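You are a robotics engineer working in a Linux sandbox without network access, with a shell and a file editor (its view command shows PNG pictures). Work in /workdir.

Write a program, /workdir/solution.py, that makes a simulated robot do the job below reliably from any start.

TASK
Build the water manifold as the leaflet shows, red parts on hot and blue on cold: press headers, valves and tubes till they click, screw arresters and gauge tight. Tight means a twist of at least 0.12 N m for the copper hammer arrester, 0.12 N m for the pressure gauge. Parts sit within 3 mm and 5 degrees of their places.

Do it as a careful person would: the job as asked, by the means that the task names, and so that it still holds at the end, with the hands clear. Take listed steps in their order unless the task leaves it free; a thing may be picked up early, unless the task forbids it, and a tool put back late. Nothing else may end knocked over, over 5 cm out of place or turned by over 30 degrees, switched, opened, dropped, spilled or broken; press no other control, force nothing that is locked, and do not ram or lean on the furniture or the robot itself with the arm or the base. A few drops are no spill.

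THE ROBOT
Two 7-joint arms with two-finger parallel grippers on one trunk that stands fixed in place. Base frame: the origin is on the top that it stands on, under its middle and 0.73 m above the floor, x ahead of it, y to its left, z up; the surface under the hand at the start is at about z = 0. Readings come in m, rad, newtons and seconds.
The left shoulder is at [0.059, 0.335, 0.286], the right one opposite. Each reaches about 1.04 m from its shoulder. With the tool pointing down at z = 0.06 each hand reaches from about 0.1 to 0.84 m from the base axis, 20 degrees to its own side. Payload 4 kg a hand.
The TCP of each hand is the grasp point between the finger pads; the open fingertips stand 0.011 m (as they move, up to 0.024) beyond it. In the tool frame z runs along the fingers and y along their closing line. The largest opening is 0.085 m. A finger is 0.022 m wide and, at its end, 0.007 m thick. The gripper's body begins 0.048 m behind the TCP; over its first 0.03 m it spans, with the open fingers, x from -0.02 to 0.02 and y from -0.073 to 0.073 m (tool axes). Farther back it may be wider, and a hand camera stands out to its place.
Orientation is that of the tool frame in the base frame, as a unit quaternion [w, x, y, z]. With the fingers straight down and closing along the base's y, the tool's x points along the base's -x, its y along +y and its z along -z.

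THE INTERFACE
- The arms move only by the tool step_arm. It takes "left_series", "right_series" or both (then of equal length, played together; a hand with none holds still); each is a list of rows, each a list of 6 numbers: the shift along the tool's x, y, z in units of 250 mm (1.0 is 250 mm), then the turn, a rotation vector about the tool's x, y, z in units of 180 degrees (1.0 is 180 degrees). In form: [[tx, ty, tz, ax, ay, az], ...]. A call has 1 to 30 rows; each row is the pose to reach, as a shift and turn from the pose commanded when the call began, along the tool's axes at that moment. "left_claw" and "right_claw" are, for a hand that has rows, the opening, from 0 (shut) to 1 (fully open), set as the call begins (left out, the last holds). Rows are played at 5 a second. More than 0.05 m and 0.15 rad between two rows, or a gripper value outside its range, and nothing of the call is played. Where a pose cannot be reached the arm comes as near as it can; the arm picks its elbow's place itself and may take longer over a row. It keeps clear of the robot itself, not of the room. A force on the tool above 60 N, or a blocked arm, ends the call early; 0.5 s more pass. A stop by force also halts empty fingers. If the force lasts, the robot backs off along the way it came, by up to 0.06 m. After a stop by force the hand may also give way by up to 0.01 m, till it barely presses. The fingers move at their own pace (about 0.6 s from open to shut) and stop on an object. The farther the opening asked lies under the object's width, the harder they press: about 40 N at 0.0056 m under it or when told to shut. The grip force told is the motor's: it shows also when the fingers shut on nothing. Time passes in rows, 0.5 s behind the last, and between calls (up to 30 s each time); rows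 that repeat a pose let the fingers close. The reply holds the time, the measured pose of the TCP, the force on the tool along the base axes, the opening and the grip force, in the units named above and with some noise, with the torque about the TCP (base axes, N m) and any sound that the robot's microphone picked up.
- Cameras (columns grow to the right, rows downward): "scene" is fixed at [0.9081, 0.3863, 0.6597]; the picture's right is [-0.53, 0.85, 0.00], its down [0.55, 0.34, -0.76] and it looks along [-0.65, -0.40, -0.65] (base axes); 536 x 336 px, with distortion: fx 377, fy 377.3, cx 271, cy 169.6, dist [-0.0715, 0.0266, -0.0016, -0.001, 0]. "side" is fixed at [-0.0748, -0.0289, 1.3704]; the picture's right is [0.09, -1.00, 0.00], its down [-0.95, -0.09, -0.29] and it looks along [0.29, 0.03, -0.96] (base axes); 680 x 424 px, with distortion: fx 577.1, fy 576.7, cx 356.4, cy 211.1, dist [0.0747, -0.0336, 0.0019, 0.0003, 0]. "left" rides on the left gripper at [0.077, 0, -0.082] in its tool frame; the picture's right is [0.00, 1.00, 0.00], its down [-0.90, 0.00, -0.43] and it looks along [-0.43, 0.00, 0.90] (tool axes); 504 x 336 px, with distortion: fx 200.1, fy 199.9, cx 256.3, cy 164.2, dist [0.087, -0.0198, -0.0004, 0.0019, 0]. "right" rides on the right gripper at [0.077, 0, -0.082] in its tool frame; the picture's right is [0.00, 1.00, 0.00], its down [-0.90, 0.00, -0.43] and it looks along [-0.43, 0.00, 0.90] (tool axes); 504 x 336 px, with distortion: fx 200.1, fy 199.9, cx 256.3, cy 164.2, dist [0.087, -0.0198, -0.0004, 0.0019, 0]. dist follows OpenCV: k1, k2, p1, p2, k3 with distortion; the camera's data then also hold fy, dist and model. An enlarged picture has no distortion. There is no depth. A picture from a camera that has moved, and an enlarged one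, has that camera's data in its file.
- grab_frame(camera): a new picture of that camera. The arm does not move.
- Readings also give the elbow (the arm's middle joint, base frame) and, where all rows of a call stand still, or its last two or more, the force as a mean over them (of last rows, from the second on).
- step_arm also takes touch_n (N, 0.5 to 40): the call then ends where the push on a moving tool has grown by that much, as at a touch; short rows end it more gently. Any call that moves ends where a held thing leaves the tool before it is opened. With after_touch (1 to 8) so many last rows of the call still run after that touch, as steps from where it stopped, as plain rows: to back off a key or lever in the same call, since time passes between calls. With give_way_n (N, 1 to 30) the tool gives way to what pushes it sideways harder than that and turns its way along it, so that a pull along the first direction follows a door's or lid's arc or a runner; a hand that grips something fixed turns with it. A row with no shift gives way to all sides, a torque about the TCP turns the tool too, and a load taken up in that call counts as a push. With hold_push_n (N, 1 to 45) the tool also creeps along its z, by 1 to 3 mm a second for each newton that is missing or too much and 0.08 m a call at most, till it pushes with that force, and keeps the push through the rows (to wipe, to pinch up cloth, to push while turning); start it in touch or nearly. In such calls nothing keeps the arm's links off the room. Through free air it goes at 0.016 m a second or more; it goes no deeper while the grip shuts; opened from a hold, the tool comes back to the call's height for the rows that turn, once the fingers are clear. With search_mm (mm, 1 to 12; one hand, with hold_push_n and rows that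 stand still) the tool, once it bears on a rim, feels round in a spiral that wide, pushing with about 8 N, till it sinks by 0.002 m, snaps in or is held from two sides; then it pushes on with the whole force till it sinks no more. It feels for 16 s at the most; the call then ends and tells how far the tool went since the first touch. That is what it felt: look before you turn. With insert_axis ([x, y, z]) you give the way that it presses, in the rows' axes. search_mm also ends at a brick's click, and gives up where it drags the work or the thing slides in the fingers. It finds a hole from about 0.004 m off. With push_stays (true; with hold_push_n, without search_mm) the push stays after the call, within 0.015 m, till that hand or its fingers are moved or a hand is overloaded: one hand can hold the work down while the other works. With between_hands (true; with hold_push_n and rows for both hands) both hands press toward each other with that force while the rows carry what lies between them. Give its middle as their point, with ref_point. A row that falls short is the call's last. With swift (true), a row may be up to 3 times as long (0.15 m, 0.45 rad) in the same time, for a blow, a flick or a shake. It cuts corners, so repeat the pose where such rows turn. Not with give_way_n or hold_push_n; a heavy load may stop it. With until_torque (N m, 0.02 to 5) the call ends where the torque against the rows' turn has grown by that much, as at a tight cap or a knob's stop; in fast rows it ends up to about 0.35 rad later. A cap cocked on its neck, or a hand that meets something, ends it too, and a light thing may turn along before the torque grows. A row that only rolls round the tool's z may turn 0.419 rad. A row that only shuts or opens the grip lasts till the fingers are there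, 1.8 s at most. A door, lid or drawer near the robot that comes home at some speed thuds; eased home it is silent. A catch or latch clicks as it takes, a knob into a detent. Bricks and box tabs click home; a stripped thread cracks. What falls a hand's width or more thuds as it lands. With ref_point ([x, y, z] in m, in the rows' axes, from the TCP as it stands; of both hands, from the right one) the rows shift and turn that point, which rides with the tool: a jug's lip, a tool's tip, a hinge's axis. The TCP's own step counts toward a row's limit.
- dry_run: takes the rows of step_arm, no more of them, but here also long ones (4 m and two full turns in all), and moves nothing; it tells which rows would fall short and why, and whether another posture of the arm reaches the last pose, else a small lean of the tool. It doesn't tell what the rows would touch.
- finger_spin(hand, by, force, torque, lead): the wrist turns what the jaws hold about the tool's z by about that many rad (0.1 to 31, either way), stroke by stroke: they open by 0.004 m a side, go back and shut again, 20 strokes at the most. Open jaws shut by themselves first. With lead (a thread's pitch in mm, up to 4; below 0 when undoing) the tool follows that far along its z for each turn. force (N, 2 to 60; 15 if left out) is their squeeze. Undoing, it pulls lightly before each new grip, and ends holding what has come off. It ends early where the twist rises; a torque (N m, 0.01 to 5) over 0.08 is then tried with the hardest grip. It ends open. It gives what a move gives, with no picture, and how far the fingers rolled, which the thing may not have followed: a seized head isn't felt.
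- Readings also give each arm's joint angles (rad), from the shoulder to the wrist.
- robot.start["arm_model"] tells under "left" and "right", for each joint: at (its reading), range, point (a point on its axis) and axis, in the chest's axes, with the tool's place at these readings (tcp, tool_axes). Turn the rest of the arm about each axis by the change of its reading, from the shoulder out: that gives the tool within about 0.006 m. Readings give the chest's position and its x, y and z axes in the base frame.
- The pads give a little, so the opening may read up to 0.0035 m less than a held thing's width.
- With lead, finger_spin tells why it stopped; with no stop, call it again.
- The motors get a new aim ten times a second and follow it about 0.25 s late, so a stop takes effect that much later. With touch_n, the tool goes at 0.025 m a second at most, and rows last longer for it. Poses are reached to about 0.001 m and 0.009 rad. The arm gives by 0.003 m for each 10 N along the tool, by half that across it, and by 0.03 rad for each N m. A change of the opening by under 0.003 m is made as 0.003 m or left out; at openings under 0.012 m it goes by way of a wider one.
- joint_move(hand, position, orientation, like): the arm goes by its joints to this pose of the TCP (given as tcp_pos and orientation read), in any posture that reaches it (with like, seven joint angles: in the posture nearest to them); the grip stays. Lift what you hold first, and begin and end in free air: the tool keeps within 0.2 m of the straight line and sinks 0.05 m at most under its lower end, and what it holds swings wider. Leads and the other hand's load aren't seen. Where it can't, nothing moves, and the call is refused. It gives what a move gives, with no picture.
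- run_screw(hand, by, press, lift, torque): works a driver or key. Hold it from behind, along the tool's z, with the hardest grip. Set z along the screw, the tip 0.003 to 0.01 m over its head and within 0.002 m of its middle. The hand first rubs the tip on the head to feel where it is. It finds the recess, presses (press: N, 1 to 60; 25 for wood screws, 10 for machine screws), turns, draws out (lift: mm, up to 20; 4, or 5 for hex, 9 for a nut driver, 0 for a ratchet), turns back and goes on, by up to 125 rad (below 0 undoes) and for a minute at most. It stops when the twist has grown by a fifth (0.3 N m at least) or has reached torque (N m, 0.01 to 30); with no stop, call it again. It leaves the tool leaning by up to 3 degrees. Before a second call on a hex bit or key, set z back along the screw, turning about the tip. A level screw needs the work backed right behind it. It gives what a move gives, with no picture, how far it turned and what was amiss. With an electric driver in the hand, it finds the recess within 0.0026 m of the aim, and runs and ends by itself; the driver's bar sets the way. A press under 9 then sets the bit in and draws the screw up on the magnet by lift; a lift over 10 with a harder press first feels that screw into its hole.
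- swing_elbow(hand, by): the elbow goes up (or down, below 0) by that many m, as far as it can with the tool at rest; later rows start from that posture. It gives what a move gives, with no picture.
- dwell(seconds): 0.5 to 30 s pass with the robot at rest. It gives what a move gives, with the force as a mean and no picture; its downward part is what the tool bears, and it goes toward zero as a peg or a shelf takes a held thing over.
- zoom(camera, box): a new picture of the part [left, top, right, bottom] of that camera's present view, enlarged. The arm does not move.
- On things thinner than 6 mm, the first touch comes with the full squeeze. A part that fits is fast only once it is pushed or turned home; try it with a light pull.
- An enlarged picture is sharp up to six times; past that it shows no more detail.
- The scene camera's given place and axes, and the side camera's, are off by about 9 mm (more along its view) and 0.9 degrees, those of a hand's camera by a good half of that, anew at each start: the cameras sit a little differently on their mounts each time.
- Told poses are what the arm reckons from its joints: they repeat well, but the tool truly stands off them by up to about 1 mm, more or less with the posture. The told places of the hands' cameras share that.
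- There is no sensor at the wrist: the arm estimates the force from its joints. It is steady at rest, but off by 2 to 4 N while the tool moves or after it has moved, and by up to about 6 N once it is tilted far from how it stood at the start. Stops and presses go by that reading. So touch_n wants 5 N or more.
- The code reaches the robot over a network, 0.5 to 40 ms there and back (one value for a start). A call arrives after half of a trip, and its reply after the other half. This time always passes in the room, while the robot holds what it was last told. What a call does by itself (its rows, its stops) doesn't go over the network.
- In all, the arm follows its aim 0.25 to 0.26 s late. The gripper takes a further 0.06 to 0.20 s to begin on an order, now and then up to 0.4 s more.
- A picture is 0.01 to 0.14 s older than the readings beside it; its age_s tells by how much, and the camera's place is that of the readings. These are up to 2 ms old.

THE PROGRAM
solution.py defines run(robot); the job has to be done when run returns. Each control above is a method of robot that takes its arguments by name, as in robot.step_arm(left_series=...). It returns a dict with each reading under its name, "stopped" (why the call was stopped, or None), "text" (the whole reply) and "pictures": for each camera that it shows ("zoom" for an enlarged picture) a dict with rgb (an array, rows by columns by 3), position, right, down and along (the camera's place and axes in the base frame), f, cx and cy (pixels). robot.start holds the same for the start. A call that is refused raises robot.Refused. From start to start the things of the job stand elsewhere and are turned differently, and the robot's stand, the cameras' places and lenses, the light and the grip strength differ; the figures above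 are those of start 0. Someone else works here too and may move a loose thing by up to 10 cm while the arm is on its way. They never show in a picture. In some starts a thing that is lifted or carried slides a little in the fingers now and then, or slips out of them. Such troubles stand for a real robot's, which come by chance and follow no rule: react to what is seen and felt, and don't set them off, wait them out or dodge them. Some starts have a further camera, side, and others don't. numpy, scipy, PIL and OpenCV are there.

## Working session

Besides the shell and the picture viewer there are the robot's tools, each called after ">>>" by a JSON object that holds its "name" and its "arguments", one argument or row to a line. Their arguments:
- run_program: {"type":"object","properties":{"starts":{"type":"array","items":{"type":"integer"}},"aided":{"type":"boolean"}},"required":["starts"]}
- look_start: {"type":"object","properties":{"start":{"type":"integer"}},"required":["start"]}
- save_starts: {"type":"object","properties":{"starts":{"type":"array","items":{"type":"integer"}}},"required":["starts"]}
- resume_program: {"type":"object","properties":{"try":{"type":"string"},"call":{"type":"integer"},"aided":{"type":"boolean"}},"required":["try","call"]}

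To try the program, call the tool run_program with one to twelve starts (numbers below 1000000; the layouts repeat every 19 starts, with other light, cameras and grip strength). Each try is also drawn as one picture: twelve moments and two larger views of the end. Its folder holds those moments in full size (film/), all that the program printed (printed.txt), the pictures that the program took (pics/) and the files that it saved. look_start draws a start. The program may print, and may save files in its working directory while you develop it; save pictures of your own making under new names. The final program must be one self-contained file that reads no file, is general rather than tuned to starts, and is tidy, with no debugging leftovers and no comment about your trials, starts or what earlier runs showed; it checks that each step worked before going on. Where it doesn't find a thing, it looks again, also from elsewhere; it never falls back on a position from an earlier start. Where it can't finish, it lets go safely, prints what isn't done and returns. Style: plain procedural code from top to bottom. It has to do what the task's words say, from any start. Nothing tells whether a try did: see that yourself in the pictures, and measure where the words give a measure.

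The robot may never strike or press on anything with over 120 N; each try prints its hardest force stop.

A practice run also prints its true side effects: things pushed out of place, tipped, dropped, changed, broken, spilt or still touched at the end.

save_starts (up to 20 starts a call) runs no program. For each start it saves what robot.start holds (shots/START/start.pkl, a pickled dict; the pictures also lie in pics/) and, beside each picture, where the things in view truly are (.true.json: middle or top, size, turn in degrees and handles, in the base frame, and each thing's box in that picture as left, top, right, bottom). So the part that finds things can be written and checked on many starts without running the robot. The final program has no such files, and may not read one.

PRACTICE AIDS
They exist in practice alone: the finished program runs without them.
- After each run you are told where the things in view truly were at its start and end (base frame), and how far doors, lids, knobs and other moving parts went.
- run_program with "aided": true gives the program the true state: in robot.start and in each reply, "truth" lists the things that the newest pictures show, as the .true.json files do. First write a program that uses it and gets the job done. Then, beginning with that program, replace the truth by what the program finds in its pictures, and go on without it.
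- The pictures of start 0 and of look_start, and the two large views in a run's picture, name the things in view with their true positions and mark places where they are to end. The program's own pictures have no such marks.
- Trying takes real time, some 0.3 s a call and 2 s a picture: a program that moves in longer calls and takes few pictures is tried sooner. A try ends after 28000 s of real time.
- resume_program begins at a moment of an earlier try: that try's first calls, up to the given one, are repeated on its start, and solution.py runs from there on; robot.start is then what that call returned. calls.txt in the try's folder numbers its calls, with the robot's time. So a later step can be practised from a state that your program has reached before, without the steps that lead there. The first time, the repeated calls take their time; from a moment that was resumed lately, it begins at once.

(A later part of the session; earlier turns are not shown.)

>>> {"name": "run_program", "arguments": {
  "starts": [5003,5010,5011,5012,5013,5014,5015,5016,5017,5018,5019,5022],
  "aided": true
}}

```text
start 5003: the program ran to its end; ended at 1667 s after 660 calls; force stops 0; side effects: none; picture: runs/025_start5003/film.png
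truly, at the start (base frame, m): hot water header middle [0.408, 0.037, 0.026], turned -89.0 degrees; cold water header middle [0.456, 0.093, 0.026], turned -90.0 degrees; copper hammer arrester middle [0.266, 0.317, 0.014], turned 156.0 degrees; copper hammer arrester middle [0.475, -0.268, 0.014], turned 147.0 degrees; pressure gauge middle [0.296, -0.103, 0.024], turned -159.0 degrees; blue handled valve middle [0.462, -0.136, 0.011], turned -176.0 degrees; blue handled valve middle [0.311, -0.183, 0.011], turned 76.0 degrees; blue handled valve middle [0.171, -0.057, 0.011], turned 155.0 degrees; red handled valve middle [0.049, 0.195, 0.011], turned 177.0 degrees; red handled valve middle [0.371, 0.306, 0.011], turned 28.0 degrees; red handled valve middle [0.151, 0.266, 0.011], turned 15.0 degrees; red tube middle [0.24, 0.392, 0.051], turned -90.0 degrees; red tube middle [0.3, 0.392, 0.051], turned -90.0 degrees; red tube middle [0.36, 0.392, 0.051], turned -90.0 degrees; blue tube middle [0.24, -0.238, 0.051], turned -90.0 degrees; blue tube middle [0.3, -0.238, 0.051], turned -90.0 degrees
truly, at the end (base frame, m): hot water header middle [0.242, 0.077, 0.044], turned -90.0 degrees; cold water header middle [0.328, 0.077, 0.044], turned -90.0 degrees; copper hammer arrester middle [0.328, 0.022, 0.102], turned 152.0 degrees; copper hammer arrester middle [0.242, -0.006, 0.102], turned 116.0 degrees; pressure gauge middle [0.328, -0.033, 0.076], turned -46.0 degrees; blue handled valve middle [0.322, 0.077, 0.082], turned -90.0 degrees; blue handled valve middle [0.322, 0.187, 0.082], turned -91.0 degrees; blue handled valve middle [0.322, 0.132, 0.082], turned -91.0 degrees; red handled valve middle [0.236, 0.104, 0.082], turned -90.0 degrees; red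 handled valve middle [0.235, 0.16, 0.082], turned -91.0 degrees; red handled valve middle [0.236, 0.05, 0.082], turned -91.0 degrees; red tube middle [0.242, 0.049, 0.139], turned -59.0 degrees; red tube middle [0.242, 0.104, 0.139], turned -150.0 degrees; red tube middle [0.242, 0.159, 0.139], turned -180.0 degrees; blue tube middle [0.328, 0.187, 0.139], turned -119.0 degrees; blue tube middle [0.328, 0.077, 0.139], turned -34.0 degrees
Trying again: the right arm was stopped on its way: stopped (right hand): the held thing left the tool; the commanded pose is now the measured one
Trying again: the left arm was stopped on its way: stopped (left hand): the held thing left the tool; the commanded pose is now the measured one
Trying again: the red valve slipped out of the fingers
The manifold is built.

start 5010: the program ran to its end; ended at 1762 s after 685 calls; force stops 0; side effects: none; picture: runs/025_start5010/film.png
truly, at the start (base frame, m): hot water header middle [0.394, 0.057, 0.015], turned 86.0 degrees; cold water header middle [0.471, 0.227, 0.026], turned -90.0 degrees; copper hammer arrester middle [0.402, 0.385, 0.014], turned 88.0 degrees; copper hammer arrester middle [0.183, 0.12, 0.014], turned -80.0 degrees; pressure gauge middle [0.464, -0.155, 0.024], turned 11.0 degrees; blue handled valve middle [0.303, -0.004, 0.011], turned -66.0 degrees; blue handled valve middle [0.172, -0.152, 0.011], turned -52.0 degrees; blue handled valve middle [0.354, -0.161, 0.011], turned 7.0 degrees; red handled valve middle [0.167, 0.32, 0.011], turned -19.0 degrees; red handled valve middle [0.457, 0.422, 0.011], turned 168.0 degrees; red handled valve middle [0.1, 0.505, 0.011], turned 18.0 degrees; red tube middle [0.24, 0.542, 0.051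], turned -90.0 degrees; red tube middle [0.3, 0.542, 0.051], turned -90.0 degrees; red tube middle [0.36, 0.542, 0.051], turned -90.0 degrees; blue tube middle [0.24, -0.088, 0.051], turned -90.0 degrees; blue tube middle [0.3, -0.088, 0.051], turned -90.0 degrees
truly, at the end (base frame, m): hot water header middle [0.242, 0.227, 0.044], turned -90.0 degrees; cold water header middle [0.328, 0.227, 0.044], turned -90.0 degrees; copper hammer arrester middle [0.242, 0.144, 0.102], turned -120.0 degrees; copper hammer arrester middle [0.328, 0.172, 0.102], turned -36.0 degrees; pressure gauge middle [0.328, 0.117, 0.076], turned 44.0 degrees; blue handled valve middle [0.322, 0.227, 0.082], turned -89.0 degrees; blue handled valve middle [0.322, 0.337, 0.082], turned -89.0 degrees; blue handled valve middle [0.322, 0.282, 0.082], turned -89.0 degrees; red handled valve middle [0.236, 0.2, 0.082], turned -90.0 degrees; red handled valve middle [0.236, 0.254, 0.082], turned -89.0 degrees; red handled valve middle [0.236, 0.31, 0.082], turned -91.0 degrees; red tube middle [0.242, 0.199, 0.139], turned -150.0 degrees; red tube middle [0.242, 0.254, 0.139], turned -90.0 degrees; red tube middle [0.242, 0.309, 0.139], turned -150.0 degrees; blue tube middle [0.328, 0.337, 0.139], turned -67.0 degrees; blue tube middle [0.328, 0.227, 0.139], turned -50.0 degrees
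Trying again: the left arm was stopped on its way: stopped (left hand): the held thing left the tool; the commanded pose is now the measured one
Trying again: the left arm was stopped on its way: stopped (left hand): the held thing left the tool; the commanded pose is now the measured one
The manifold is built.

start 5011: the program ran to its end; ended at 1563 s after 610 calls; force stops 0; side effects: none; picture: runs/025_start5011/film.png
truly, at the start (base frame, m): hot water header middle [0.385, 0.011, 0.026], turned -90.0 degrees; cold water header middle [0.47, 0.075, 0.026], turned -88.0 degrees; copper hammer arrester middle [0.48, 0.298, 0.014], turned -154.0 degrees; copper hammer arrester middle [0.441, -0.141, 0.014], turned 98.0 degrees; pressure gauge middle [0.611, -0.278, 0.024], turned 17.0 degrees; blue handled valve middle [0.112, -0.144, 0.011], turned -10.0 degrees; blue handled valve middle [0.314, -0.369, 0.011], turned -156.0 degrees; blue handled valve middle [0.237, -0.189, 0.011], turned -17.0 degrees; red handled valve middle [0.162, 0.157, 0.011], turned 122.0 degrees; red handled valve middle [0.267, 0.229, 0.011], turned -155.0 degrees; red handled valve middle [0.161, 0.291, 0.011], turned -165.0 degrees; red tube middle [0.24, 0.342, 0.051], turned -90.0 degrees; red tube middle [0.3, 0.342, 0.051], turned -90.0 degrees; red tube middle [0.36, 0.342, 0.051], turned -90.0 degrees; blue tube middle [0.24, -0.288, 0.051], turned -90.0 degrees; blue tube middle [0.3, -0.288, 0.051], turned -90.0 degrees
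truly, at the end (base frame, m): hot water header middle [0.242, 0.027, 0.044], turned -90.0 degrees; cold water header middle [0.328, 0.027, 0.044], turned -90.0 degrees; copper hammer arrester middle [0.242, -0.056, 0.102], turned -143.0 degrees; copper hammer arrester middle [0.328, -0.028, 0.102], turned 120.0 degrees; pressure gauge middle [0.328, -0.083, 0.076], turned 73.0 degrees; blue handled valve middle [0.322, 0.082, 0.082], turned -90.0 degrees; blue handled valve middle [0.322, 0.137, 0.082], turned -90.0 degrees; blue handled valve middle [0.322, 0.027, 0.082], turned -90.0 degrees; red handled valve middle [0.236, -0.001, 0.082], turned -89.0 degrees; red handled valve middle [0.236, 0.054, 0.082], turned -89.0 degrees; red handled valve middle [0.236, 0.109, 0.082], turned -90.0 degrees; red tube middle [0.242, -0.001, 0.139], turned -90.0 degrees; red tube middle [0.242, 0.054, 0.139], turned -180.0 degrees; red tube middle [0.242, 0.109, 0.139], turned -120.0 degrees; blue tube middle [0.328, 0.137, 0.139], turned -90.0 degrees; blue tube middle [0.328, 0.027, 0.139], turned -120.0 degrees
The manifold is built.

start 5012: the program ran to its end; ended at 1631 s after 658 calls; force stops 0; side effects: none; picture: runs/025_start5012/film.png
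truly, at the start (base frame, m): hot water header middle [0.407, 0.577, 0.015], turned -88.0 degrees; cold water header middle [0.487, 0.407, 0.026], turned -88.0 degrees; copper hammer arrester middle [0.477, 0.676, 0.014], turned -105.0 degrees; copper hammer arrester middle [0.347, 0.234, 0.014], turned -170.0 degrees; pressure gauge middle [0.1, 0.111, 0.024], turned 56.0 degrees; blue handled valve middle [0.143, 0.32, 0.011], turned 165.0 degrees; blue handled valve middle [0.096, 0.221, 0.011], turned -110.0 degrees; blue handled valve middle [0.464, 0.12, 0.011], turned -141.0 degrees; red handled valve middle [0.126, 0.479, 0.011], turned 20.0 degrees; red handled valve middle [0.172, 0.585, 0.011], turned 72.0 degrees; red handled valve middle [0.097, 0.691, 0.011], turned 25.0 degrees; red tube middle [0.24, 0.742, 0.051], turned -90.0 degrees; red tube middle [0.3, 0.742, 0.051], turned -90.0 degrees; red tube middle [0.36, 0.742, 0.051], turned -90.0 degrees; blue tube middle [0.24, 0.112, 0.051], turned -90.0 degrees; blue tube middle [0.3, 0.112, 0.051], turned -90.0 degrees
truly, at the end (base frame, m): hot water header middle [0.242, 0.427, 0.044], turned -90.0 degrees; cold water header middle [0.328, 0.427, 0.044], turned -90.0 degrees; copper hammer arrester middle [0.242, 0.344, 0.102], turned -28.0 degrees; copper hammer arrester middle [0.328, 0.372, 0.102], turned -150.0 degrees; pressure gauge middle [0.328, 0.317, 0.076], turned -38.0 degrees; blue handled valve middle [0.322, 0.427, 0.082], turned -91.0 degrees; blue handled valve middle [0.322, 0.482, 0.082], turned -89.0 degrees; blue handled valve middle [0.322, 0.537, 0.082], turned -91.0 degrees; red handled valve middle [0.139, 0.584, 0.03], turned 51.0 degrees; red handled valve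 middle [0.44, 0.224, 0.011], turned -30.0 degrees; red handled valve middle [0.097, 0.691, 0.011], turned 25.0 degrees; red tube middle [0.24, 0.742, 0.051], turned -90.0 degrees; red tube middle [0.3, 0.742, 0.051], turned -90.0 degrees; red tube middle [0.36, 0.742, 0.051], turned -90.0 degrees; blue tube middle [0.24, 0.112, 0.051], turned -90.0 degrees; blue tube middle [0.3, 0.112, 0.051], turned -90.0 degrees
Trying again: the left arm was stopped on its way: stopped (left hand): the held thing left the tool; the commanded pose is now the measured one
Stopped: the red valve could not be mounted
Not done: red valve 1, red valve 2, red valve 3, blue tube 1, blue tube 2, blue tube 3, red tube 1, red tube 2, red tube 3

start 5013: the program ran to its end; ended at 1808 s after 726 calls; force stops 0; side effects: none; picture: runs/025_start5013/film.png
truly, at the start (base frame, m): hot water header middle [0.409, 0.083, 0.026], turned -94.0 degrees; cold water header middle [0.484, 0.106, 0.026], turned -93.0 degrees; copper hammer arrester middle [0.482, 0.335, 0.014], turned 80.0 degrees; copper hammer arrester middle [0.526, -0.168, 0.014], turned 89.0 degrees; pressure gauge middle [0.41, -0.255, 0.024], turned 55.0 degrees; blue handled valve middle [0.182, -0.203, 0.011], turned 6.0 degrees; blue handled valve middle [0.205, -0.302, 0.011], turned -171.0 degrees; blue handled valve middle [0.4, -0.12, 0.011], turned -36.0 degrees; red handled valve middle [0.406, 0.387, 0.011], turned -73.0 degrees; red handled valve middle [0.164, 0.272, 0.011], turned -145.0 degrees; red handled valve middle [0.394, 0.255, 0.011], turned -159.0 degrees; red tube middle [0.24, 0.442, 0.051], turned -90.0 degrees; red tube middle [0.3, 0.442, 0.051], turned -90.0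 degrees; red tube middle [0.36, 0.442, 0.051], turned -90.0 degrees; blue tube middle [0.24, -0.188, 0.051], turned -90.0 degrees; blue tube middle [0.3, -0.188, 0.051], turned -90.0 degrees
truly, at the end (base frame, m): hot water header middle [0.242, 0.127, 0.044], turned -90.0 degrees; cold water header middle [0.328, 0.127, 0.044], turned -90.0 degrees; copper hammer arrester middle [0.328, 0.072, 0.102], turned 31.0 degrees; copper hammer arrester middle [0.242, 0.044, 0.102], turned 122.0 degrees; pressure gauge middle [0.328, 0.017, 0.076], turned 83.0 degrees; blue handled valve middle [0.322, 0.182, 0.082], turned -90.0 degrees; blue handled valve middle [0.322, 0.237, 0.082], turned -89.0 degrees; blue handled valve middle [0.322, 0.127, 0.082], turned -90.0 degrees; red handled valve middle [0.236, 0.209, 0.082], turned -90.0 degrees; red handled valve middle [0.236, 0.154, 0.082], turned -89.0 degrees; red handled valve middle [0.236, 0.099, 0.082], turned -89.0 degrees; red tube middle [0.242, 0.099, 0.139], turned -90.0 degrees; red tube middle [0.242, 0.154, 0.139], turned -120.0 degrees; red tube middle [0.242, 0.209, 0.139], turned -60.0 degrees; blue tube middle [0.328, 0.237, 0.139], turned -29.0 degrees; blue tube middle [0.328, 0.127, 0.139], turned -90.0 degrees
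Trying again: the gauge slipped out of the fingers
Trying again: the left arm was stopped on its way: stopped (left hand): the held thing left the tool; the commanded pose is now the measured one
Trying again: the right arm was stopped on its way: stopped (right hand): the held thing left the tool; the commanded pose is now the measured one
Trying again: the left arm was stopped on its way: stopped (left hand): the held thing left the tool; the commanded pose is now the measured one
Trying again: the left arm was stopped on its way: stopped (left hand): the held thing left the tool; the commanded pose is now the measured one
The manifold is built.

start 5014: the program ran to its end; ended at 1813 s after 716 calls; force stops 0; side effects: none; picture: runs/025_start5014/film.png
truly, at the start (base frame, m): hot water header middle [0.409, 0.05, 0.026], turned -89.0 degrees; cold water header middle [0.469, 0.099, 0.026], turned -94.0 degrees; copper hammer arrester middle [0.537, 0.319, 0.014], turned 10.0 degrees; copper hammer arrester middle [0.133, -0.186, 0.014], turned 47.0 degrees; pressure gauge middle [0.397, -0.351, 0.024], turned -14.0 degrees; blue handled valve middle [0.436, -0.259, 0.011], turned 161.0 degrees; blue handled valve middle [0.256, -0.226, 0.011], turned 7.0 degrees; blue handled valve middle [0.325, -0.165, 0.011], turned 139.0 degrees; red handled valve middle [0.23, 0.24, 0.011], turned 32.0 degrees; red handled valve middle [0.006, 0.159, 0.011], turned 129.0 degrees; red handled valve middle [0.183, 0.147, 0.011], turned 7.0 degrees; red tube middle [0.24, 0.342, 0.051], turned -90.0 degrees; red tube middle [0.3, 0.342, 0.051], turned -90.0 degrees; red tube middle [0.36, 0.342, 0.051], turned -90.0 degrees; blue tube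 middle [0.24, -0.288, 0.051], turned -90.0 degrees; blue tube middle [0.3, -0.288, 0.051], turned -90.0 degrees
truly, at the end (base frame, m): hot water header middle [0.242, 0.027, 0.044], turned -90.0 degrees; cold water header middle [0.328, 0.027, 0.044], turned -90.0 degrees; copper hammer arrester middle [0.242, -0.055, 0.102], turned -4.0 degrees; copper hammer arrester middle [0.328, -0.028, 0.102], turned -63.0 degrees; pressure gauge middle [0.328, -0.083, 0.076], turned 55.0 degrees; blue handled valve middle [0.321, 0.137, 0.082], turned -90.0 degrees; blue handled valve middle [0.322, 0.082, 0.082], turned -91.0 degrees; blue handled valve middle [0.322, 0.027, 0.082], turned -90.0 degrees; red handled valve middle [0.236, 0.055, 0.082], turned -91.0 degrees; red handled valve middle [0.236, 0.109, 0.082], turned -90.0 degrees; red handled valve middle [0.236, -0.001, 0.082], turned -89.0 degrees; red tube middle [0.242, 0.0, 0.139], turned -121.0 degrees; red tube middle [0.242, 0.055, 0.139], turned 163.0 degrees; red tube middle [0.242, 0.11, 0.139], turned -150.0 degrees; blue tube middle [0.328, 0.082, 0.139], turned -31.0 degrees; blue tube middle [0.328, 0.027, 0.139], turned -90.0 degrees
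Trying again: the blue valve slipped out of the fingers
Trying again: the blue valve slipped out of the fingers
Trying again: the blue valve would not go onto its seat
Trying again: the right arm was stopped on its way: stopped (right hand): the held thing left the tool; the commanded pose is now the measured one
The manifold is built.

start 5015: the program ran to its end; ended at 1374 s after 596 calls; force stops 0; side effects: none; picture: runs/025_start5015/film.png
truly, at the start (base frame, m): hot water header middle [0.383, 0.43, 0.026], turned -90.0 degrees; cold water header middle [0.467, 0.426, 0.026], turned -94.0 degrees; copper hammer arrester middle [0.077, 0.62, 0.014], turned -78.0 degrees; copper hammer arrester middle [0.3, 0.178, 0.014], turned 175.0 degrees; pressure gauge middle [0.485, 0.087, 0.024], turned -130.0 degrees; blue handled valve middle [0.182, 0.318, 0.011], turned -13.0 degrees; blue handled valve middle [0.234, 0.048, 0.011], turned -179.0 degrees; blue handled valve middle [0.43, 0.227, 0.011], turned -78.0 degrees; red handled valve middle [0.117, 0.504, 0.011], turned 21.0 degrees; red handled valve middle [0.181, 0.389, 0.011], turned -11.0 degrees; red handled valve middle [0.389, 0.612, 0.011], turned 152.0 degrees; red tube middle [0.24, 0.742, 0.051], turned -90.0 degrees; red tube middle [0.3, 0.742, 0.051], turned -90.0 degrees; red tube middle [0.36, 0.742, 0.051], turned -90.0 degrees; blue tube middle [0.24, 0.112, 0.051], turned -90.0 degrees; blue tube middle [0.3, 0.112, 0.051], turned -90.0 degrees
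truly, at the end (base frame, m): hot water header middle [0.242, 0.427, 0.044], turned -90.0 degrees; cold water header middle [0.328, 0.427, 0.044], turned -90.0 degrees; copper hammer arrester middle [0.242, 0.344, 0.102], turned -60.0 degrees; copper hammer arrester middle [0.328, 0.372, 0.102], turned -27.0 degrees; pressure gauge middle [0.328, 0.317, 0.076], turned -128.0 degrees; blue handled valve middle [0.322, 0.427, 0.082], turned -90.0 degrees; blue handled valve middle [0.322, 0.537, 0.082], turned -91.0 degrees; blue handled valve middle [0.322, 0.482, 0.082], turned -91.0 degrees; red handled valve middle [0.043, 0.591, 0.011], turned 89.0 degrees; red handled valve middle [0.14, 0.619, 0.03], turned 109.0 degrees; red handled valve middle [0.389, 0.612, 0.011], turned 152.0 degrees; red tube middle [0.24, 0.742, 0.051], turned -90.0 degrees; red tube middle [0.3, 0.742, 0.051], turned -90.0 degrees; red tube middle [0.36, 0.742, 0.051], turned -90.0 degrees; blue tube middle [0.24, 0.112, 0.051], turned -90.0 degrees; blue tube middle [0.3, 0.112, 0.051], turned -90.0 degrees
Stopped: the red valve could not be mounted
Not done: red valve 1, red valve 2, red valve 3, blue tube 1, blue tube 2, blue tube 3, red tube 1, red tube 2, red tube 3

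start 5016: the program ran to its end; ended at 1494 s after 576 calls; force stops 0; side effects: none; picture: runs/025_start5016/film.png
truly, at the start (base frame, m): hot water header middle [0.403, 0.028, 0.026], turned -85.0 degrees; cold water header middle [0.464, -0.006, 0.026], turned -91.0 degrees; copper hammer arrester middle [0.442, 0.195, 0.014], turned 163.0 degrees; copper hammer arrester middle [0.459, -0.339, 0.014], turned 33.0 degrees; pressure gauge middle [0.466, -0.203, 0.024], turned -47.0 degrees; blue handled valve middle [0.147, -0.116, 0.011], turned 0.0 degrees; blue handled valve middle [0.302, -0.165, 0.012], turned 56.0 degrees; blue handled valve middle [0.324, -0.369, 0.011], turned -10.0 degrees; red handled valve middle [0.127, 0.04, 0.011], turned 13.0 degrees; red handled valve middle [0.341, 0.262, 0.011], turned 71.0 degrees; red handled valve middle [0.497, 0.296, 0.011], turned -77.0 degrees; red tube middle [0.24, 0.342, 0.051], turned -90.0 degrees; red tube middle [0.3, 0.342, 0.051], turned -90.0 degrees; red tube middle [0.36, 0.342, 0.051], turned -90.0 degrees; blue tube middle [0.24, -0.288, 0.051], turned -90.0 degrees; blue tube middle [0.3, -0.288, 0.051], turned -90.0 degrees
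truly, at the end (base frame, m): hot water header middle [0.242, 0.027, 0.044], turned -90.0 degrees; cold water header middle [0.328, 0.027, 0.044], turned -90.0 degrees; copper hammer arrester middle [0.328, -0.028, 0.102], turned -120.0 degrees; copper hammer arrester middle [0.242, -0.056, 0.102], turned 122.0 degrees; pressure gauge middle [0.328, -0.083, 0.076], turned -92.0 degrees; blue handled valve middle [0.322, 0.082, 0.082], turned -89.0 degrees; blue handled valve middle [0.322, 0.027, 0.082], turned -90.0 degrees; blue handled valve middle [0.322, 0.137, 0.082], turned -91.0 degrees; red handled valve middle [0.236, -0.001, 0.082], turned -90.0 degrees; red handled valve middle [0.236, 0.054, 0.082], turned -89.0 degrees; red handled valve middle [0.236, 0.109, 0.082], turned -89.0 degrees; red tube middle [0.242, -0.001, 0.139], turned -90.0 degrees; red tube middle [0.242, 0.054, 0.139], turned 180.0 degrees; red tube middle [0.242, 0.109, 0.139], turned 179.0 degrees; blue tube middle [0.328, 0.137, 0.139], turned -90.0 degrees; blue tube middle [0.328, 0.082, 0.139], turned -61.0 degrees
The manifold is built.

start 5017: the program ran to its end; ended at 866 s after 331 calls; force stops 0; side effects: none; picture: runs/025_start5017/film.png
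truly, at the start (base frame, m): hot water header middle [0.396, -0.002, 0.026], turned -86.0 degrees; cold water header middle [0.458, 0.004, 0.026], turned -90.0 degrees; copper hammer arrester middle [0.49, 0.236, 0.014], turned -125.0 degrees; copper hammer arrester middle [0.405, -0.32, 0.014], turned -41.0 degrees; pressure gauge middle [0.311, -0.219, 0.024], turned -48.0 degrees; blue handled valve middle [0.104, -0.125, 0.011], turned -135.0 degrees; blue handled valve middle [0.099, -0.216, 0.011], turned -12.0 degrees; blue handled valve middle [0.297, -0.371, 0.011], turned -156.0 degrees; red handled valve middle [0.459, 0.33, 0.011], turned -108.0 degrees; red handled valve middle [0.161, 0.217, 0.011], turned 172.0 degrees; red handled valve middle [0.151, 0.111, 0.011], turned 2.0 degrees; red tube middle [0.24, 0.342, 0.051], turned -90.0 degrees; red tube middle [0.3, 0.342, 0.051], turned -90.0 degrees; red tube middle [0.36, 0.342, 0.051], turned -90.0 degrees; blue tube middle [0.24, -0.288, 0.051], turned -90.0 degrees; blue tube middle [0.3, -0.288, 0.051], turned -90.0 degrees
truly, at the end (base frame, m): hot water header middle [0.396, -0.002, 0.026], turned -86.0 degrees; cold water header middle [0.458, 0.004, 0.026], turned -90.0 degrees; copper hammer arrester middle [0.49, 0.236, 0.014], turned -125.0 degrees; copper hammer arrester middle [0.405, -0.32, 0.014], turned -41.0 degrees; pressure gauge middle [0.311, -0.219, 0.024], turned -48.0 degrees; blue handled valve middle [0.104, -0.125, 0.011], turned -135.0 degrees; blue handled valve middle [0.099, -0.216, 0.011], turned -12.0 degrees; blue handled valve middle [0.297, -0.371, 0.011], turned -156.0 degrees; red handled valve middle [0.459, 0.33, 0.011], turned -108.0 degrees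; red handled valve middle [0.161, 0.217, 0.011], turned 172.0 degrees; red handled valve middle [0.151, 0.111, 0.011], turned 2.0 degrees; red tube middle [0.24, 0.342, 0.051], turned -90.0 degrees; red tube middle [0.3, 0.342, 0.051], turned -90.0 degrees; red tube middle [0.36, 0.342, 0.051], turned -90.0 degrees; blue tube middle [0.24, -0.288, 0.051], turned -90.0 degrees; blue tube middle [0.3, -0.288, 0.051], turned -90.0 degrees
Stopped: the blue header was not found again
Not done: blue header, red header, gauge, cold arrester, hot arrester, blue valve 1, blue valve 2, blue valve 3, red valve 1, red valve 2, red valve 3, blue tube 1, blue tube 2, blue tube 3, red tube 1, red tube 2, red tube 3

start 5018: the program ran to its end; ended at 1338 s after 536 calls; force stops 0; side effects: none; picture: runs/025_start5018/film.png
truly, at the start (base frame, m): hot water header middle [0.425, 0.054, 0.026], turned -88.0 degrees; cold water header middle [0.481, 0.037, 0.026], turned -91.0 degrees; copper hammer arrester middle [0.314, 0.217, 0.014], turned 12.0 degrees; copper hammer arrester middle [0.477, -0.142, 0.05], turned 101.0 degrees; pressure gauge middle [0.556, -0.267, 0.024], turned -177.0 degrees; blue handled valve middle [0.438, -0.295, 0.011], turned -6.0 degrees; blue handled valve middle [0.436, -0.192, 0.011], turned 12.0 degrees; blue handled valve middle [0.211, -0.415, 0.011], turned -43.0 degrees; red handled valve middle [0.416, 0.238, 0.011], turned 82.0 degrees; red handled valve middle [0.179, 0.117, 0.012], turned -35.0 degrees; red handled valve middle [0.544, 0.322, 0.011], turned -130.0 degrees; red tube middle [0.24, 0.342, 0.051], turned -90.0 degrees; red tube middle [0.3, 0.342, 0.051], turned -90.0 degrees; red tube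 middle [0.36, 0.342, 0.051], turned -90.0 degrees; blue tube middle [0.24, -0.288, 0.051], turned -90.0 degrees; blue tube middle [0.3, -0.288, 0.051], turned -90.0 degrees
truly, at the end (base frame, m): hot water header middle [0.242, 0.027, 0.044], turned -90.0 degrees; cold water header middle [0.328, 0.027, 0.044], turned -90.0 degrees; copper hammer arrester middle [0.242, -0.056, 0.102], turned -60.0 degrees; copper hammer arrester middle [0.328, -0.028, 0.102], turned 148.0 degrees; pressure gauge middle [0.328, -0.083, 0.076], turned -135.0 degrees; blue handled valve middle [0.322, 0.082, 0.082], turned -90.0 degrees; blue handled valve middle [0.322, 0.027, 0.082], turned -91.0 degrees; blue handled valve middle [0.321, 0.137, 0.082], turned -90.0 degrees; red handled valve middle [0.236, 0.054, 0.082], turned -90.0 degrees; red handled valve middle [0.236, 0.0, 0.082], turned -91.0 degrees; red handled valve middle [0.236, 0.109, 0.082], turned -89.0 degrees; red tube middle [0.242, -0.001, 0.139], turned -90.0 degrees; red tube middle [0.242, 0.054, 0.139], turned -180.0 degrees; red tube middle [0.242, 0.109, 0.139], turned 180.0 degrees; blue tube middle [0.328, 0.137, 0.139], turned -90.0 degrees; blue tube middle [0.328, 0.027, 0.139], turned -60.0 degrees
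The manifold is built.

start 5019: the program ran to its end; ended at 1540 s after 581 calls; force stops 0; side effects: none; picture: runs/025_start5019/film.png
truly, at the start (base frame, m): hot water header middle [0.395, 0.106, 0.026], turned -98.0 degrees; cold water header middle [0.468, 0.035, 0.026], turned -89.0 degrees; copper hammer arrester middle [0.514, 0.359, 0.014], turned -74.0 degrees; copper hammer arrester middle [0.272, -0.121, 0.014], turned 8.0 degrees; pressure gauge middle [0.404, -0.294, 0.024], turned -95.0 degrees; blue handled valve middle [0.165, -0.104, 0.011], turned -170.0 degrees; blue handled valve middle [0.143, -0.225, 0.011], turned 98.0 degrees; blue handled valve middle [0.186, -0.348, 0.011], turned -47.0 degrees; red handled valve middle [0.18, 0.071, 0.012], turned -24.0 degrees; red handled valve middle [0.406, 0.306, 0.011], turned 167.0 degrees; red handled valve middle [0.232, 0.286, 0.011], turned 168.0 degrees; red tube middle [0.24, 0.392, 0.051], turned -90.0 degrees; red tube middle [0.3, 0.392, 0.051], turned -90.0 degrees; red tube middle [0.36, 0.392, 0.051], turned -90.0 degrees; blue tube middle [0.24, -0.238, 0.051], turned -90.0 degrees; blue tube middle [0.3, -0.238, 0.051], turned -90.0 degrees
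truly, at the end (base frame, m): hot water header middle [0.242, 0.077, 0.044], turned -90.0 degrees; cold water header middle [0.328, 0.077, 0.044], turned -90.0 degrees; copper hammer arrester middle [0.242, -0.005, 0.102], turned -88.0 degrees; copper hammer arrester middle [0.328, 0.022, 0.102], turned 32.0 degrees; pressure gauge middle [0.328, -0.033, 0.076], turned -59.0 degrees; blue handled valve middle [0.322, 0.077, 0.082], turned -90.0 degrees; blue handled valve middle [0.322, 0.132, 0.082], turned -90.0 degrees; blue handled valve middle [0.322, 0.187, 0.082], turned -89.0 degrees; red handled valve middle [0.236, 0.049, 0.082], turned -90.0 degrees; red handled valve middle [0.236, 0.16, 0.082], turned -91.0 degrees; red handled valve middle [0.236, 0.105, 0.082], turned -91.0 degrees; red tube middle [0.242, 0.05, 0.139], turned -60.0 degrees; red tube middle [0.242, 0.105, 0.139], turned 180.0 degrees; red tube middle [0.242, 0.16, 0.139], turned -180.0 degrees; blue tube middle [0.328, 0.187, 0.139], turned -60.0 degrees; blue tube middle [0.328, 0.077, 0.139], turned -90.0 degrees
The manifold is built.

start 5022: the program ran to its end; ended at 1480 s after 569 calls; force stops 0; side effects: none; picture: runs/025_start5022/film.png
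truly, at the start (base frame, m): hot water header middle [0.408, 0.037, 0.026], turned -89.0 degrees; cold water header middle [0.456, 0.093, 0.026], turned -90.0 degrees; copper hammer arrester middle [0.266, 0.317, 0.014], turned 156.0 degrees; copper hammer arrester middle [0.475, -0.268, 0.014], turned 147.0 degrees; pressure gauge middle [0.296, -0.103, 0.024], turned -159.0 degrees; blue handled valve middle [0.462, -0.136, 0.011], turned -176.0 degrees; blue handled valve middle [0.311, -0.183, 0.011], turned 76.0 degrees; blue handled valve middle [0.171, -0.057, 0.011], turned 155.0 degrees; red handled valve middle [0.049, 0.195, 0.011], turned 177.0 degrees; red handled valve middle [0.371, 0.306, 0.011], turned 28.0 degrees; red handled valve middle [0.151, 0.266, 0.011], turned 15.0 degrees; red tube middle [0.24, 0.392, 0.051], turned -90.0 degrees; red tube middle [0.3, 0.392, 0.051], turned -90.0 degrees; red tube middle [0.36, 0.392, 0.051], turned -90.0 degrees; blue tube middle [0.24, -0.238, 0.051], turned -90.0 degrees; blue tube middle [0.3, -0.238, 0.051], turned -90.0 degrees
truly, at the end (base frame, m): hot water header middle [0.242, 0.077, 0.044], turned -90.0 degrees; cold water header middle [0.328, 0.077, 0.044], turned -90.0 degrees; copper hammer arrester middle [0.328, 0.022, 0.102], turned -177.0 degrees; copper hammer arrester middle [0.242, -0.006, 0.102], turned 121.0 degrees; pressure gauge middle [0.328, -0.033, 0.076], turned -165.0 degrees; blue handled valve middle [0.322, 0.077, 0.082], turned -91.0 degrees; blue handled valve middle [0.321, 0.187, 0.082], turned -91.0 degrees; blue handled valve middle [0.322, 0.132, 0.082], turned -91.0 degrees; red handled valve middle [0.236, 0.104, 0.082], turned -90.0 degrees; red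 handled valve middle [0.235, 0.16, 0.082], turned -91.0 degrees; red handled valve middle [0.236, 0.05, 0.082], turned -91.0 degrees; red tube middle [0.242, 0.049, 0.139], turned -60.0 degrees; red tube middle [0.242, 0.104, 0.139], turned -120.0 degrees; red tube middle [0.242, 0.159, 0.139], turned -150.0 degrees; blue tube middle [0.328, 0.187, 0.139], turned -120.0 degrees; blue tube middle [0.328, 0.077, 0.139], turned -59.0 degrees
The manifold is built.
```

```bash
cd /workdir; echo 5012; grep -n "red valve" runs/025_start5012/log.txt | cut -c1-200 | sed -n '4,22p'; echo 5015; grep "red valve" runs/025_start5015/log.txt | cut -c1-200 | sed -n '4,16p'; echo 5017; cut -c1-200 runs/025_start5017/log.txt | head -36
```

```text
5012
17:  45  107.7 survey (284.9 426.8 0.0 | -0.0 0.0 0.0) ['(74.1 -3.1 -77.5 | 90.1 0.4 -25.7)', '(74.7 -1.7 -86.4 | 89.9 0.7 -26.2)'] {'red rack': 0, 'blue rack': 0, 'arrester': 0, 'blue header': 0, 're
125: 336 1067.8 move red valve table left 7.161 (122.4 488.0 27.6 | 109.8 30.0 180.0) -> (46.7 597.5 12.7 | 70.0 17.0 90.0)
126: 341 1077.1 measure red valve 0.834 0.777 (0.2 0.0 0.6 | -0.0 -0.6 0.2) E[-0.2 -0.8 -0.2 y20 t90 z[-7, 28]]
127: 344 1081.5 grip red valve 38.100 E[0.8 0.2 -0.2 y19 t90 z[-7, 28]]
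128: 348 1090.2 set down red valve 0.077
129: 350 1092.4 move red valve table left 3.973 (175.5 584.5 26.9 | 162.3 -40.0 180.0) -> (434.9 616.9 -0.0 | -20.0 0.0 0.0)
130: 355 1103.5 measure red valve 0.911 0.934 (-0.4 -0.1 0.2 | 0.0 0.1 -0.0) E[0.3 0.2 -0.2 y72 t90 z[-7, 28]]
131: 358 1108.0 grip red valve 38.100 E[0.3 1.2 -0.2 y72 t90 z[-7, 28]]
133: 371 1134.3 found red valve 0.691 (411.9 616.5 12.6 | -79.6 17.0 90.0) [   0.87    0.79 1051.  ]
135: 371 1134.3 found again red valve False (411.9 616.5 12.6 | -79.6 17.0 90.0) E[-0.5 0.2 -0.2 y100 t90 z[-7, 28]]
136: 371 1134.3 move red valve table left 3.918 (387.3 605.9 27.5 | -169.6 20.0 180.0) -> (434.9 616.9 -0.0 | 180.0 0.0 0.0)
137: 374 1145.0 measure red valve 0.924 0.904 (0.0 0.0 0.0 | -0.0 0.2 -0.1) E[-0.5 0.1 -0.2 y100 t90 z[-7, 28]]
138: 377 1149.8 grip red valve 38.100 E[0.5 -0.9 -0.2 y100 t90 z[-7, 28]]
139: 383 1165.9 set down red valve 0.122
140: 385 1168.8 move red valve place left 3.999 (428.7 620.4 44.4 | 90.0 16.0 180.0) -> (241.7 399.1 52.0 | 179.9 -0.0 -0.0)
141: 391 1181.1 measure red valve 0.900 0.937 (-0.8 -0.2 -0.0 | 2.0 -0.0 0.0) E[-0.6 -0.2 -0.0 y91 t180 z[0, 60]]
142: 394 1186.4 grip red valve 38.100 E[-0.6 -0.2 -0.0 y91 t179 z[0, 60]]
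146: 403 1202.3 touch red valve (0.4 0.3 -0.2 | -0.1 0.1 0.2)
151: 416 1220.8 fastened red valve False E[-0.4 -0.7 0.0 y89 t180 z[52, 112]]
5015
  45  112.2 survey (284.3 426.1 -0.0 | 0.2 0.0 -0.0) ['(81.7 -2.0 -87.6 | 90.1 0.3 -25.5)', '(77.6 1.8 -85.6 | 89.7 0.1 -26.0)'] {'red rack': 0, 'blue rack': 0, 'arrester': 0, 'blue header': 0, 'red h
  45  112.2 move red valve push left 16.425 (214.1 383.0 43.9 | -10.4 35.0 180.0) -> (121.4 430.5 12.6 | -10.4 17.0 90.0)
  51  158.7 measure red valve 0.961 0.844 (-1.6 -0.5 -0.1 | 0.0 -0.3 0.1) E[-1.9 0.5 -0.2 y-11 t90 z[-7, 28]]
  57  166.7 measure red valve 0.960 0.869 (-2.1 -0.6 0.9 | -0.0 1.4 -0.4) E[-1.6 0.4 0.8 y-9 t90 z[-7, 28]]
 309  917.0 move red valve table left 7.417 (122.5 412.7 26.9 | 81.1 40.0 180.0) -> (105.3 625.8 12.6 | 70.0 17.0 90.0)
 314  925.3 measure red valve 0.929 0.737 (1.7 0.5 1.7 | 0.0 -0.2 0.1) E[-0.3 -1.6 0.8 y-9 t90 z[-7, 28]]
 317  929.9 grip red valve 38.100 E[0.7 -1.6 -0.2 y-10 t90 z[-7, 28]]
 321  940.0 set down red valve -0.576
 323  942.2 move red valve table left 7.188 (114.4 508.7 27.5 | 112.0 20.0 180.0) -> (13.6 585.3 12.6 | 90.0 17.0 90.0)
 327  948.7 measure red valve 0.910 0.804 (0.2 0.1 0.7 | -0.0 -0.7 0.2) E[-0.2 -1.7 -0.2 y21 t90 z[-7, 28]]
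 330  952.8 grip red valve 38.100 E[0.8 -0.7 -0.2 y21 t90 z[-7, 28]]
 333  961.3 set down red valve -0.490
 335  963.8 move red valve table left 2.081 (148.1 616.6 26.8 | 160.0 -40.0 180.0) -> (133.5 615.6 -0.0 | 20.0 0.0 0.0)
5017
   4   10.5 board 0.921 1.000 (297.0 19.0 0.0 | 0.6 0.0 0.0)
  44   76.3 leaflet (233.8 -52.1 5.0 | -2.3 33.7 -0.0)
  44   76.3 found blue valve 0.479 (321.7 -400.5 12.6 | -155.7 17.0 90.0) [  0.82   0.59 829.  ]
  44   76.3 survey (292.5 21.0 -0.0 | 0.8 -0.0 0.0) ['(71.2 -2.9 -87.9 | 89.2 0.5 -24.0)', '(72.2 2.8 -78.3 | 88.9 -1.1 -24.8)'] {'red rack': 1, 'blue rack': 1, 'arrester': 2, 'blue header': 1, 'red h
  83  179.8 found blue rack 0.381 (301.4 -284.5 -0.0 | -1.5 -0.0 0.0) [   0.75    0.51 3100.  ]
  83  179.8 found arrester 0.486 (440.5 -277.8 13.5 | 58.2 90.0 -172.3) [  0.7    0.69 795.  ]
  83  179.8 found arrester 0.382 (470.4 198.6 13.5 | -167.6 90.0 138.5) [  0.71   0.54 832.  ]
  83  179.8 found blue valve 0.353 (97.6 -179.5 12.6 | -10.8 17.0 90.0) [   0.67    0.53 1793.  ]
  83  179.8 found blue valve 0.345 (127.0 -136.2 12.6 | -133.8 17.0 90.0) [   0.71    0.48 1746.  ]
  83  179.8 found gauge 0.382 (312.7 -223.3 -0.0 | 1.8 0.0 -0.0) [  0.73   0.53 858.  ]
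  83  179.8 survey (292.0 22.6 -0.0 | 0.9 -0.0 -0.0) ['(70.6 -2.8 -87.7 | 89.2 0.6 -23.8)', '(73.7 1.2 -77.4 | 88.7 -0.6 -25.4)'] {'red rack': 1, 'blue rack': 0, 'arrester': 0, 'blue header': 1, 'red 
 126  297.3 found red rack 0.310 (291.0 346.2 0.0 | 0.7 0.0 0.0) [   0.7     0.44 3244.  ]
 126  297.3 found blue header 0.310 (456.4 4.1 0.0 | 0.2 0.0 0.0) [   0.55    0.56 5135.  ]
 126  297.3 found red header 0.334 (394.0 -1.9 0.0 | 4.5 -0.0 0.0) [   0.61    0.55 5356.  ]
 126  297.3 found red valve 0.358 (149.5 147.6 12.6 | 2.0 17.0 90.0) [   0.63    0.57 2431.  ]
 126  297.3 found red valve 0.329 (152.6 188.5 12.6 | 172.3 17.0 90.0) [   0.65    0.5  2203.  ]
 126  297.3 found red valve 0.283 (490.5 334.7 12.7 | -107.8 17.0 90.0) [   0.64    0.44 1854.  ]
 126  297.3 survey (291.5 26.7 -0.0 | 0.5 -0.0 0.0) ['(75.5 -1.0 -87.6 | 89.4 0.3 -24.5)', '(74.6 1.7 -76.3 | 89.6 0.1 -26.1)'] {'red rack': 0, 'blue rack': 0, 'arrester': 0, 'blue header': 0, 'red he
 126  297.3 move blue header place left 0.196 (457.5 4.0 37.8 | -89.7 0.0 180.0) -> (334.5 27.1 18.0 | 0.5 -0.0 0.0)
 132  343.7 measure blue header 0.437 0.260 (2.1 0.7 0.0 | -1.7 -0.0 0.0) E[1.6 0.7 -0.5 y-90 t0 z[0, 51]]
 141  352.6 found blue header 0.242 (460.5 12.8 0.0 | 0.6 -0.0 -0.0) [   0.47    0.52 1910.  ]
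 141  352.6 sightings [(np.float64(0.24), False, 'E[2.5 8.8 -0.5 y-90 t0 z[0, 51]]')]
 150  378.9 sightings []
 165  416.8 found blue header 0.258 (463.3 0.5 0.0 | -1.6 0.0 0.0) [   0.51    0.51 3481.  ]
 165  416.8 found blue header 0.259 (459.0 -0.6 3.8 | -1.0 10.4 -1.4) [   0.46    0.61 3583.  ]
 165  416.8 sightings [(np.float64(0.26), False, 'E[5.3 -3.5 -0.5 y-90 t0 z[0, 51]]'), (np.float64(0.26), True, 'E[5.7 -4.1 2.9 y-90 t0 z[0, 51]]')]
 174  451.4 sightings []
 214  526.0 found blue header 0.227 (458.0 3.3 0.0 | 0.0 -0.0 -0.0) [   0.48    0.47 6765.  ]
 214  526.0 sightings [(np.float64(0.23), False, 'E[-0.0 -0.7 -0.5 y-90 t0 z[0, 51]]')]
 226  581.4 sightings []
 263  654.7 found blue header 0.250 (457.6 3.5 0.0 | 0.2 0.0 -0.0) [   0.52    0.48 7977.  ]
 263  654.7 sightings [(np.float64(0.25), False, 'E[-0.4 -0.5 -0.5 y-90 t0 z[0, 51]]')]
 275  709.8 sightings []
 317  790.5 found blue header 0.218 (455.8 2.8 0.0 | -1.6 0.0 0.0) [   0.51    0.42 8255.  ]
 317  790.5 sightings [(np.float64(0.22), False, 'E[-2.2 -1.2 -0.5 y-90 t0 z[0, 51]]')]
 329  844.7 sightings []
```

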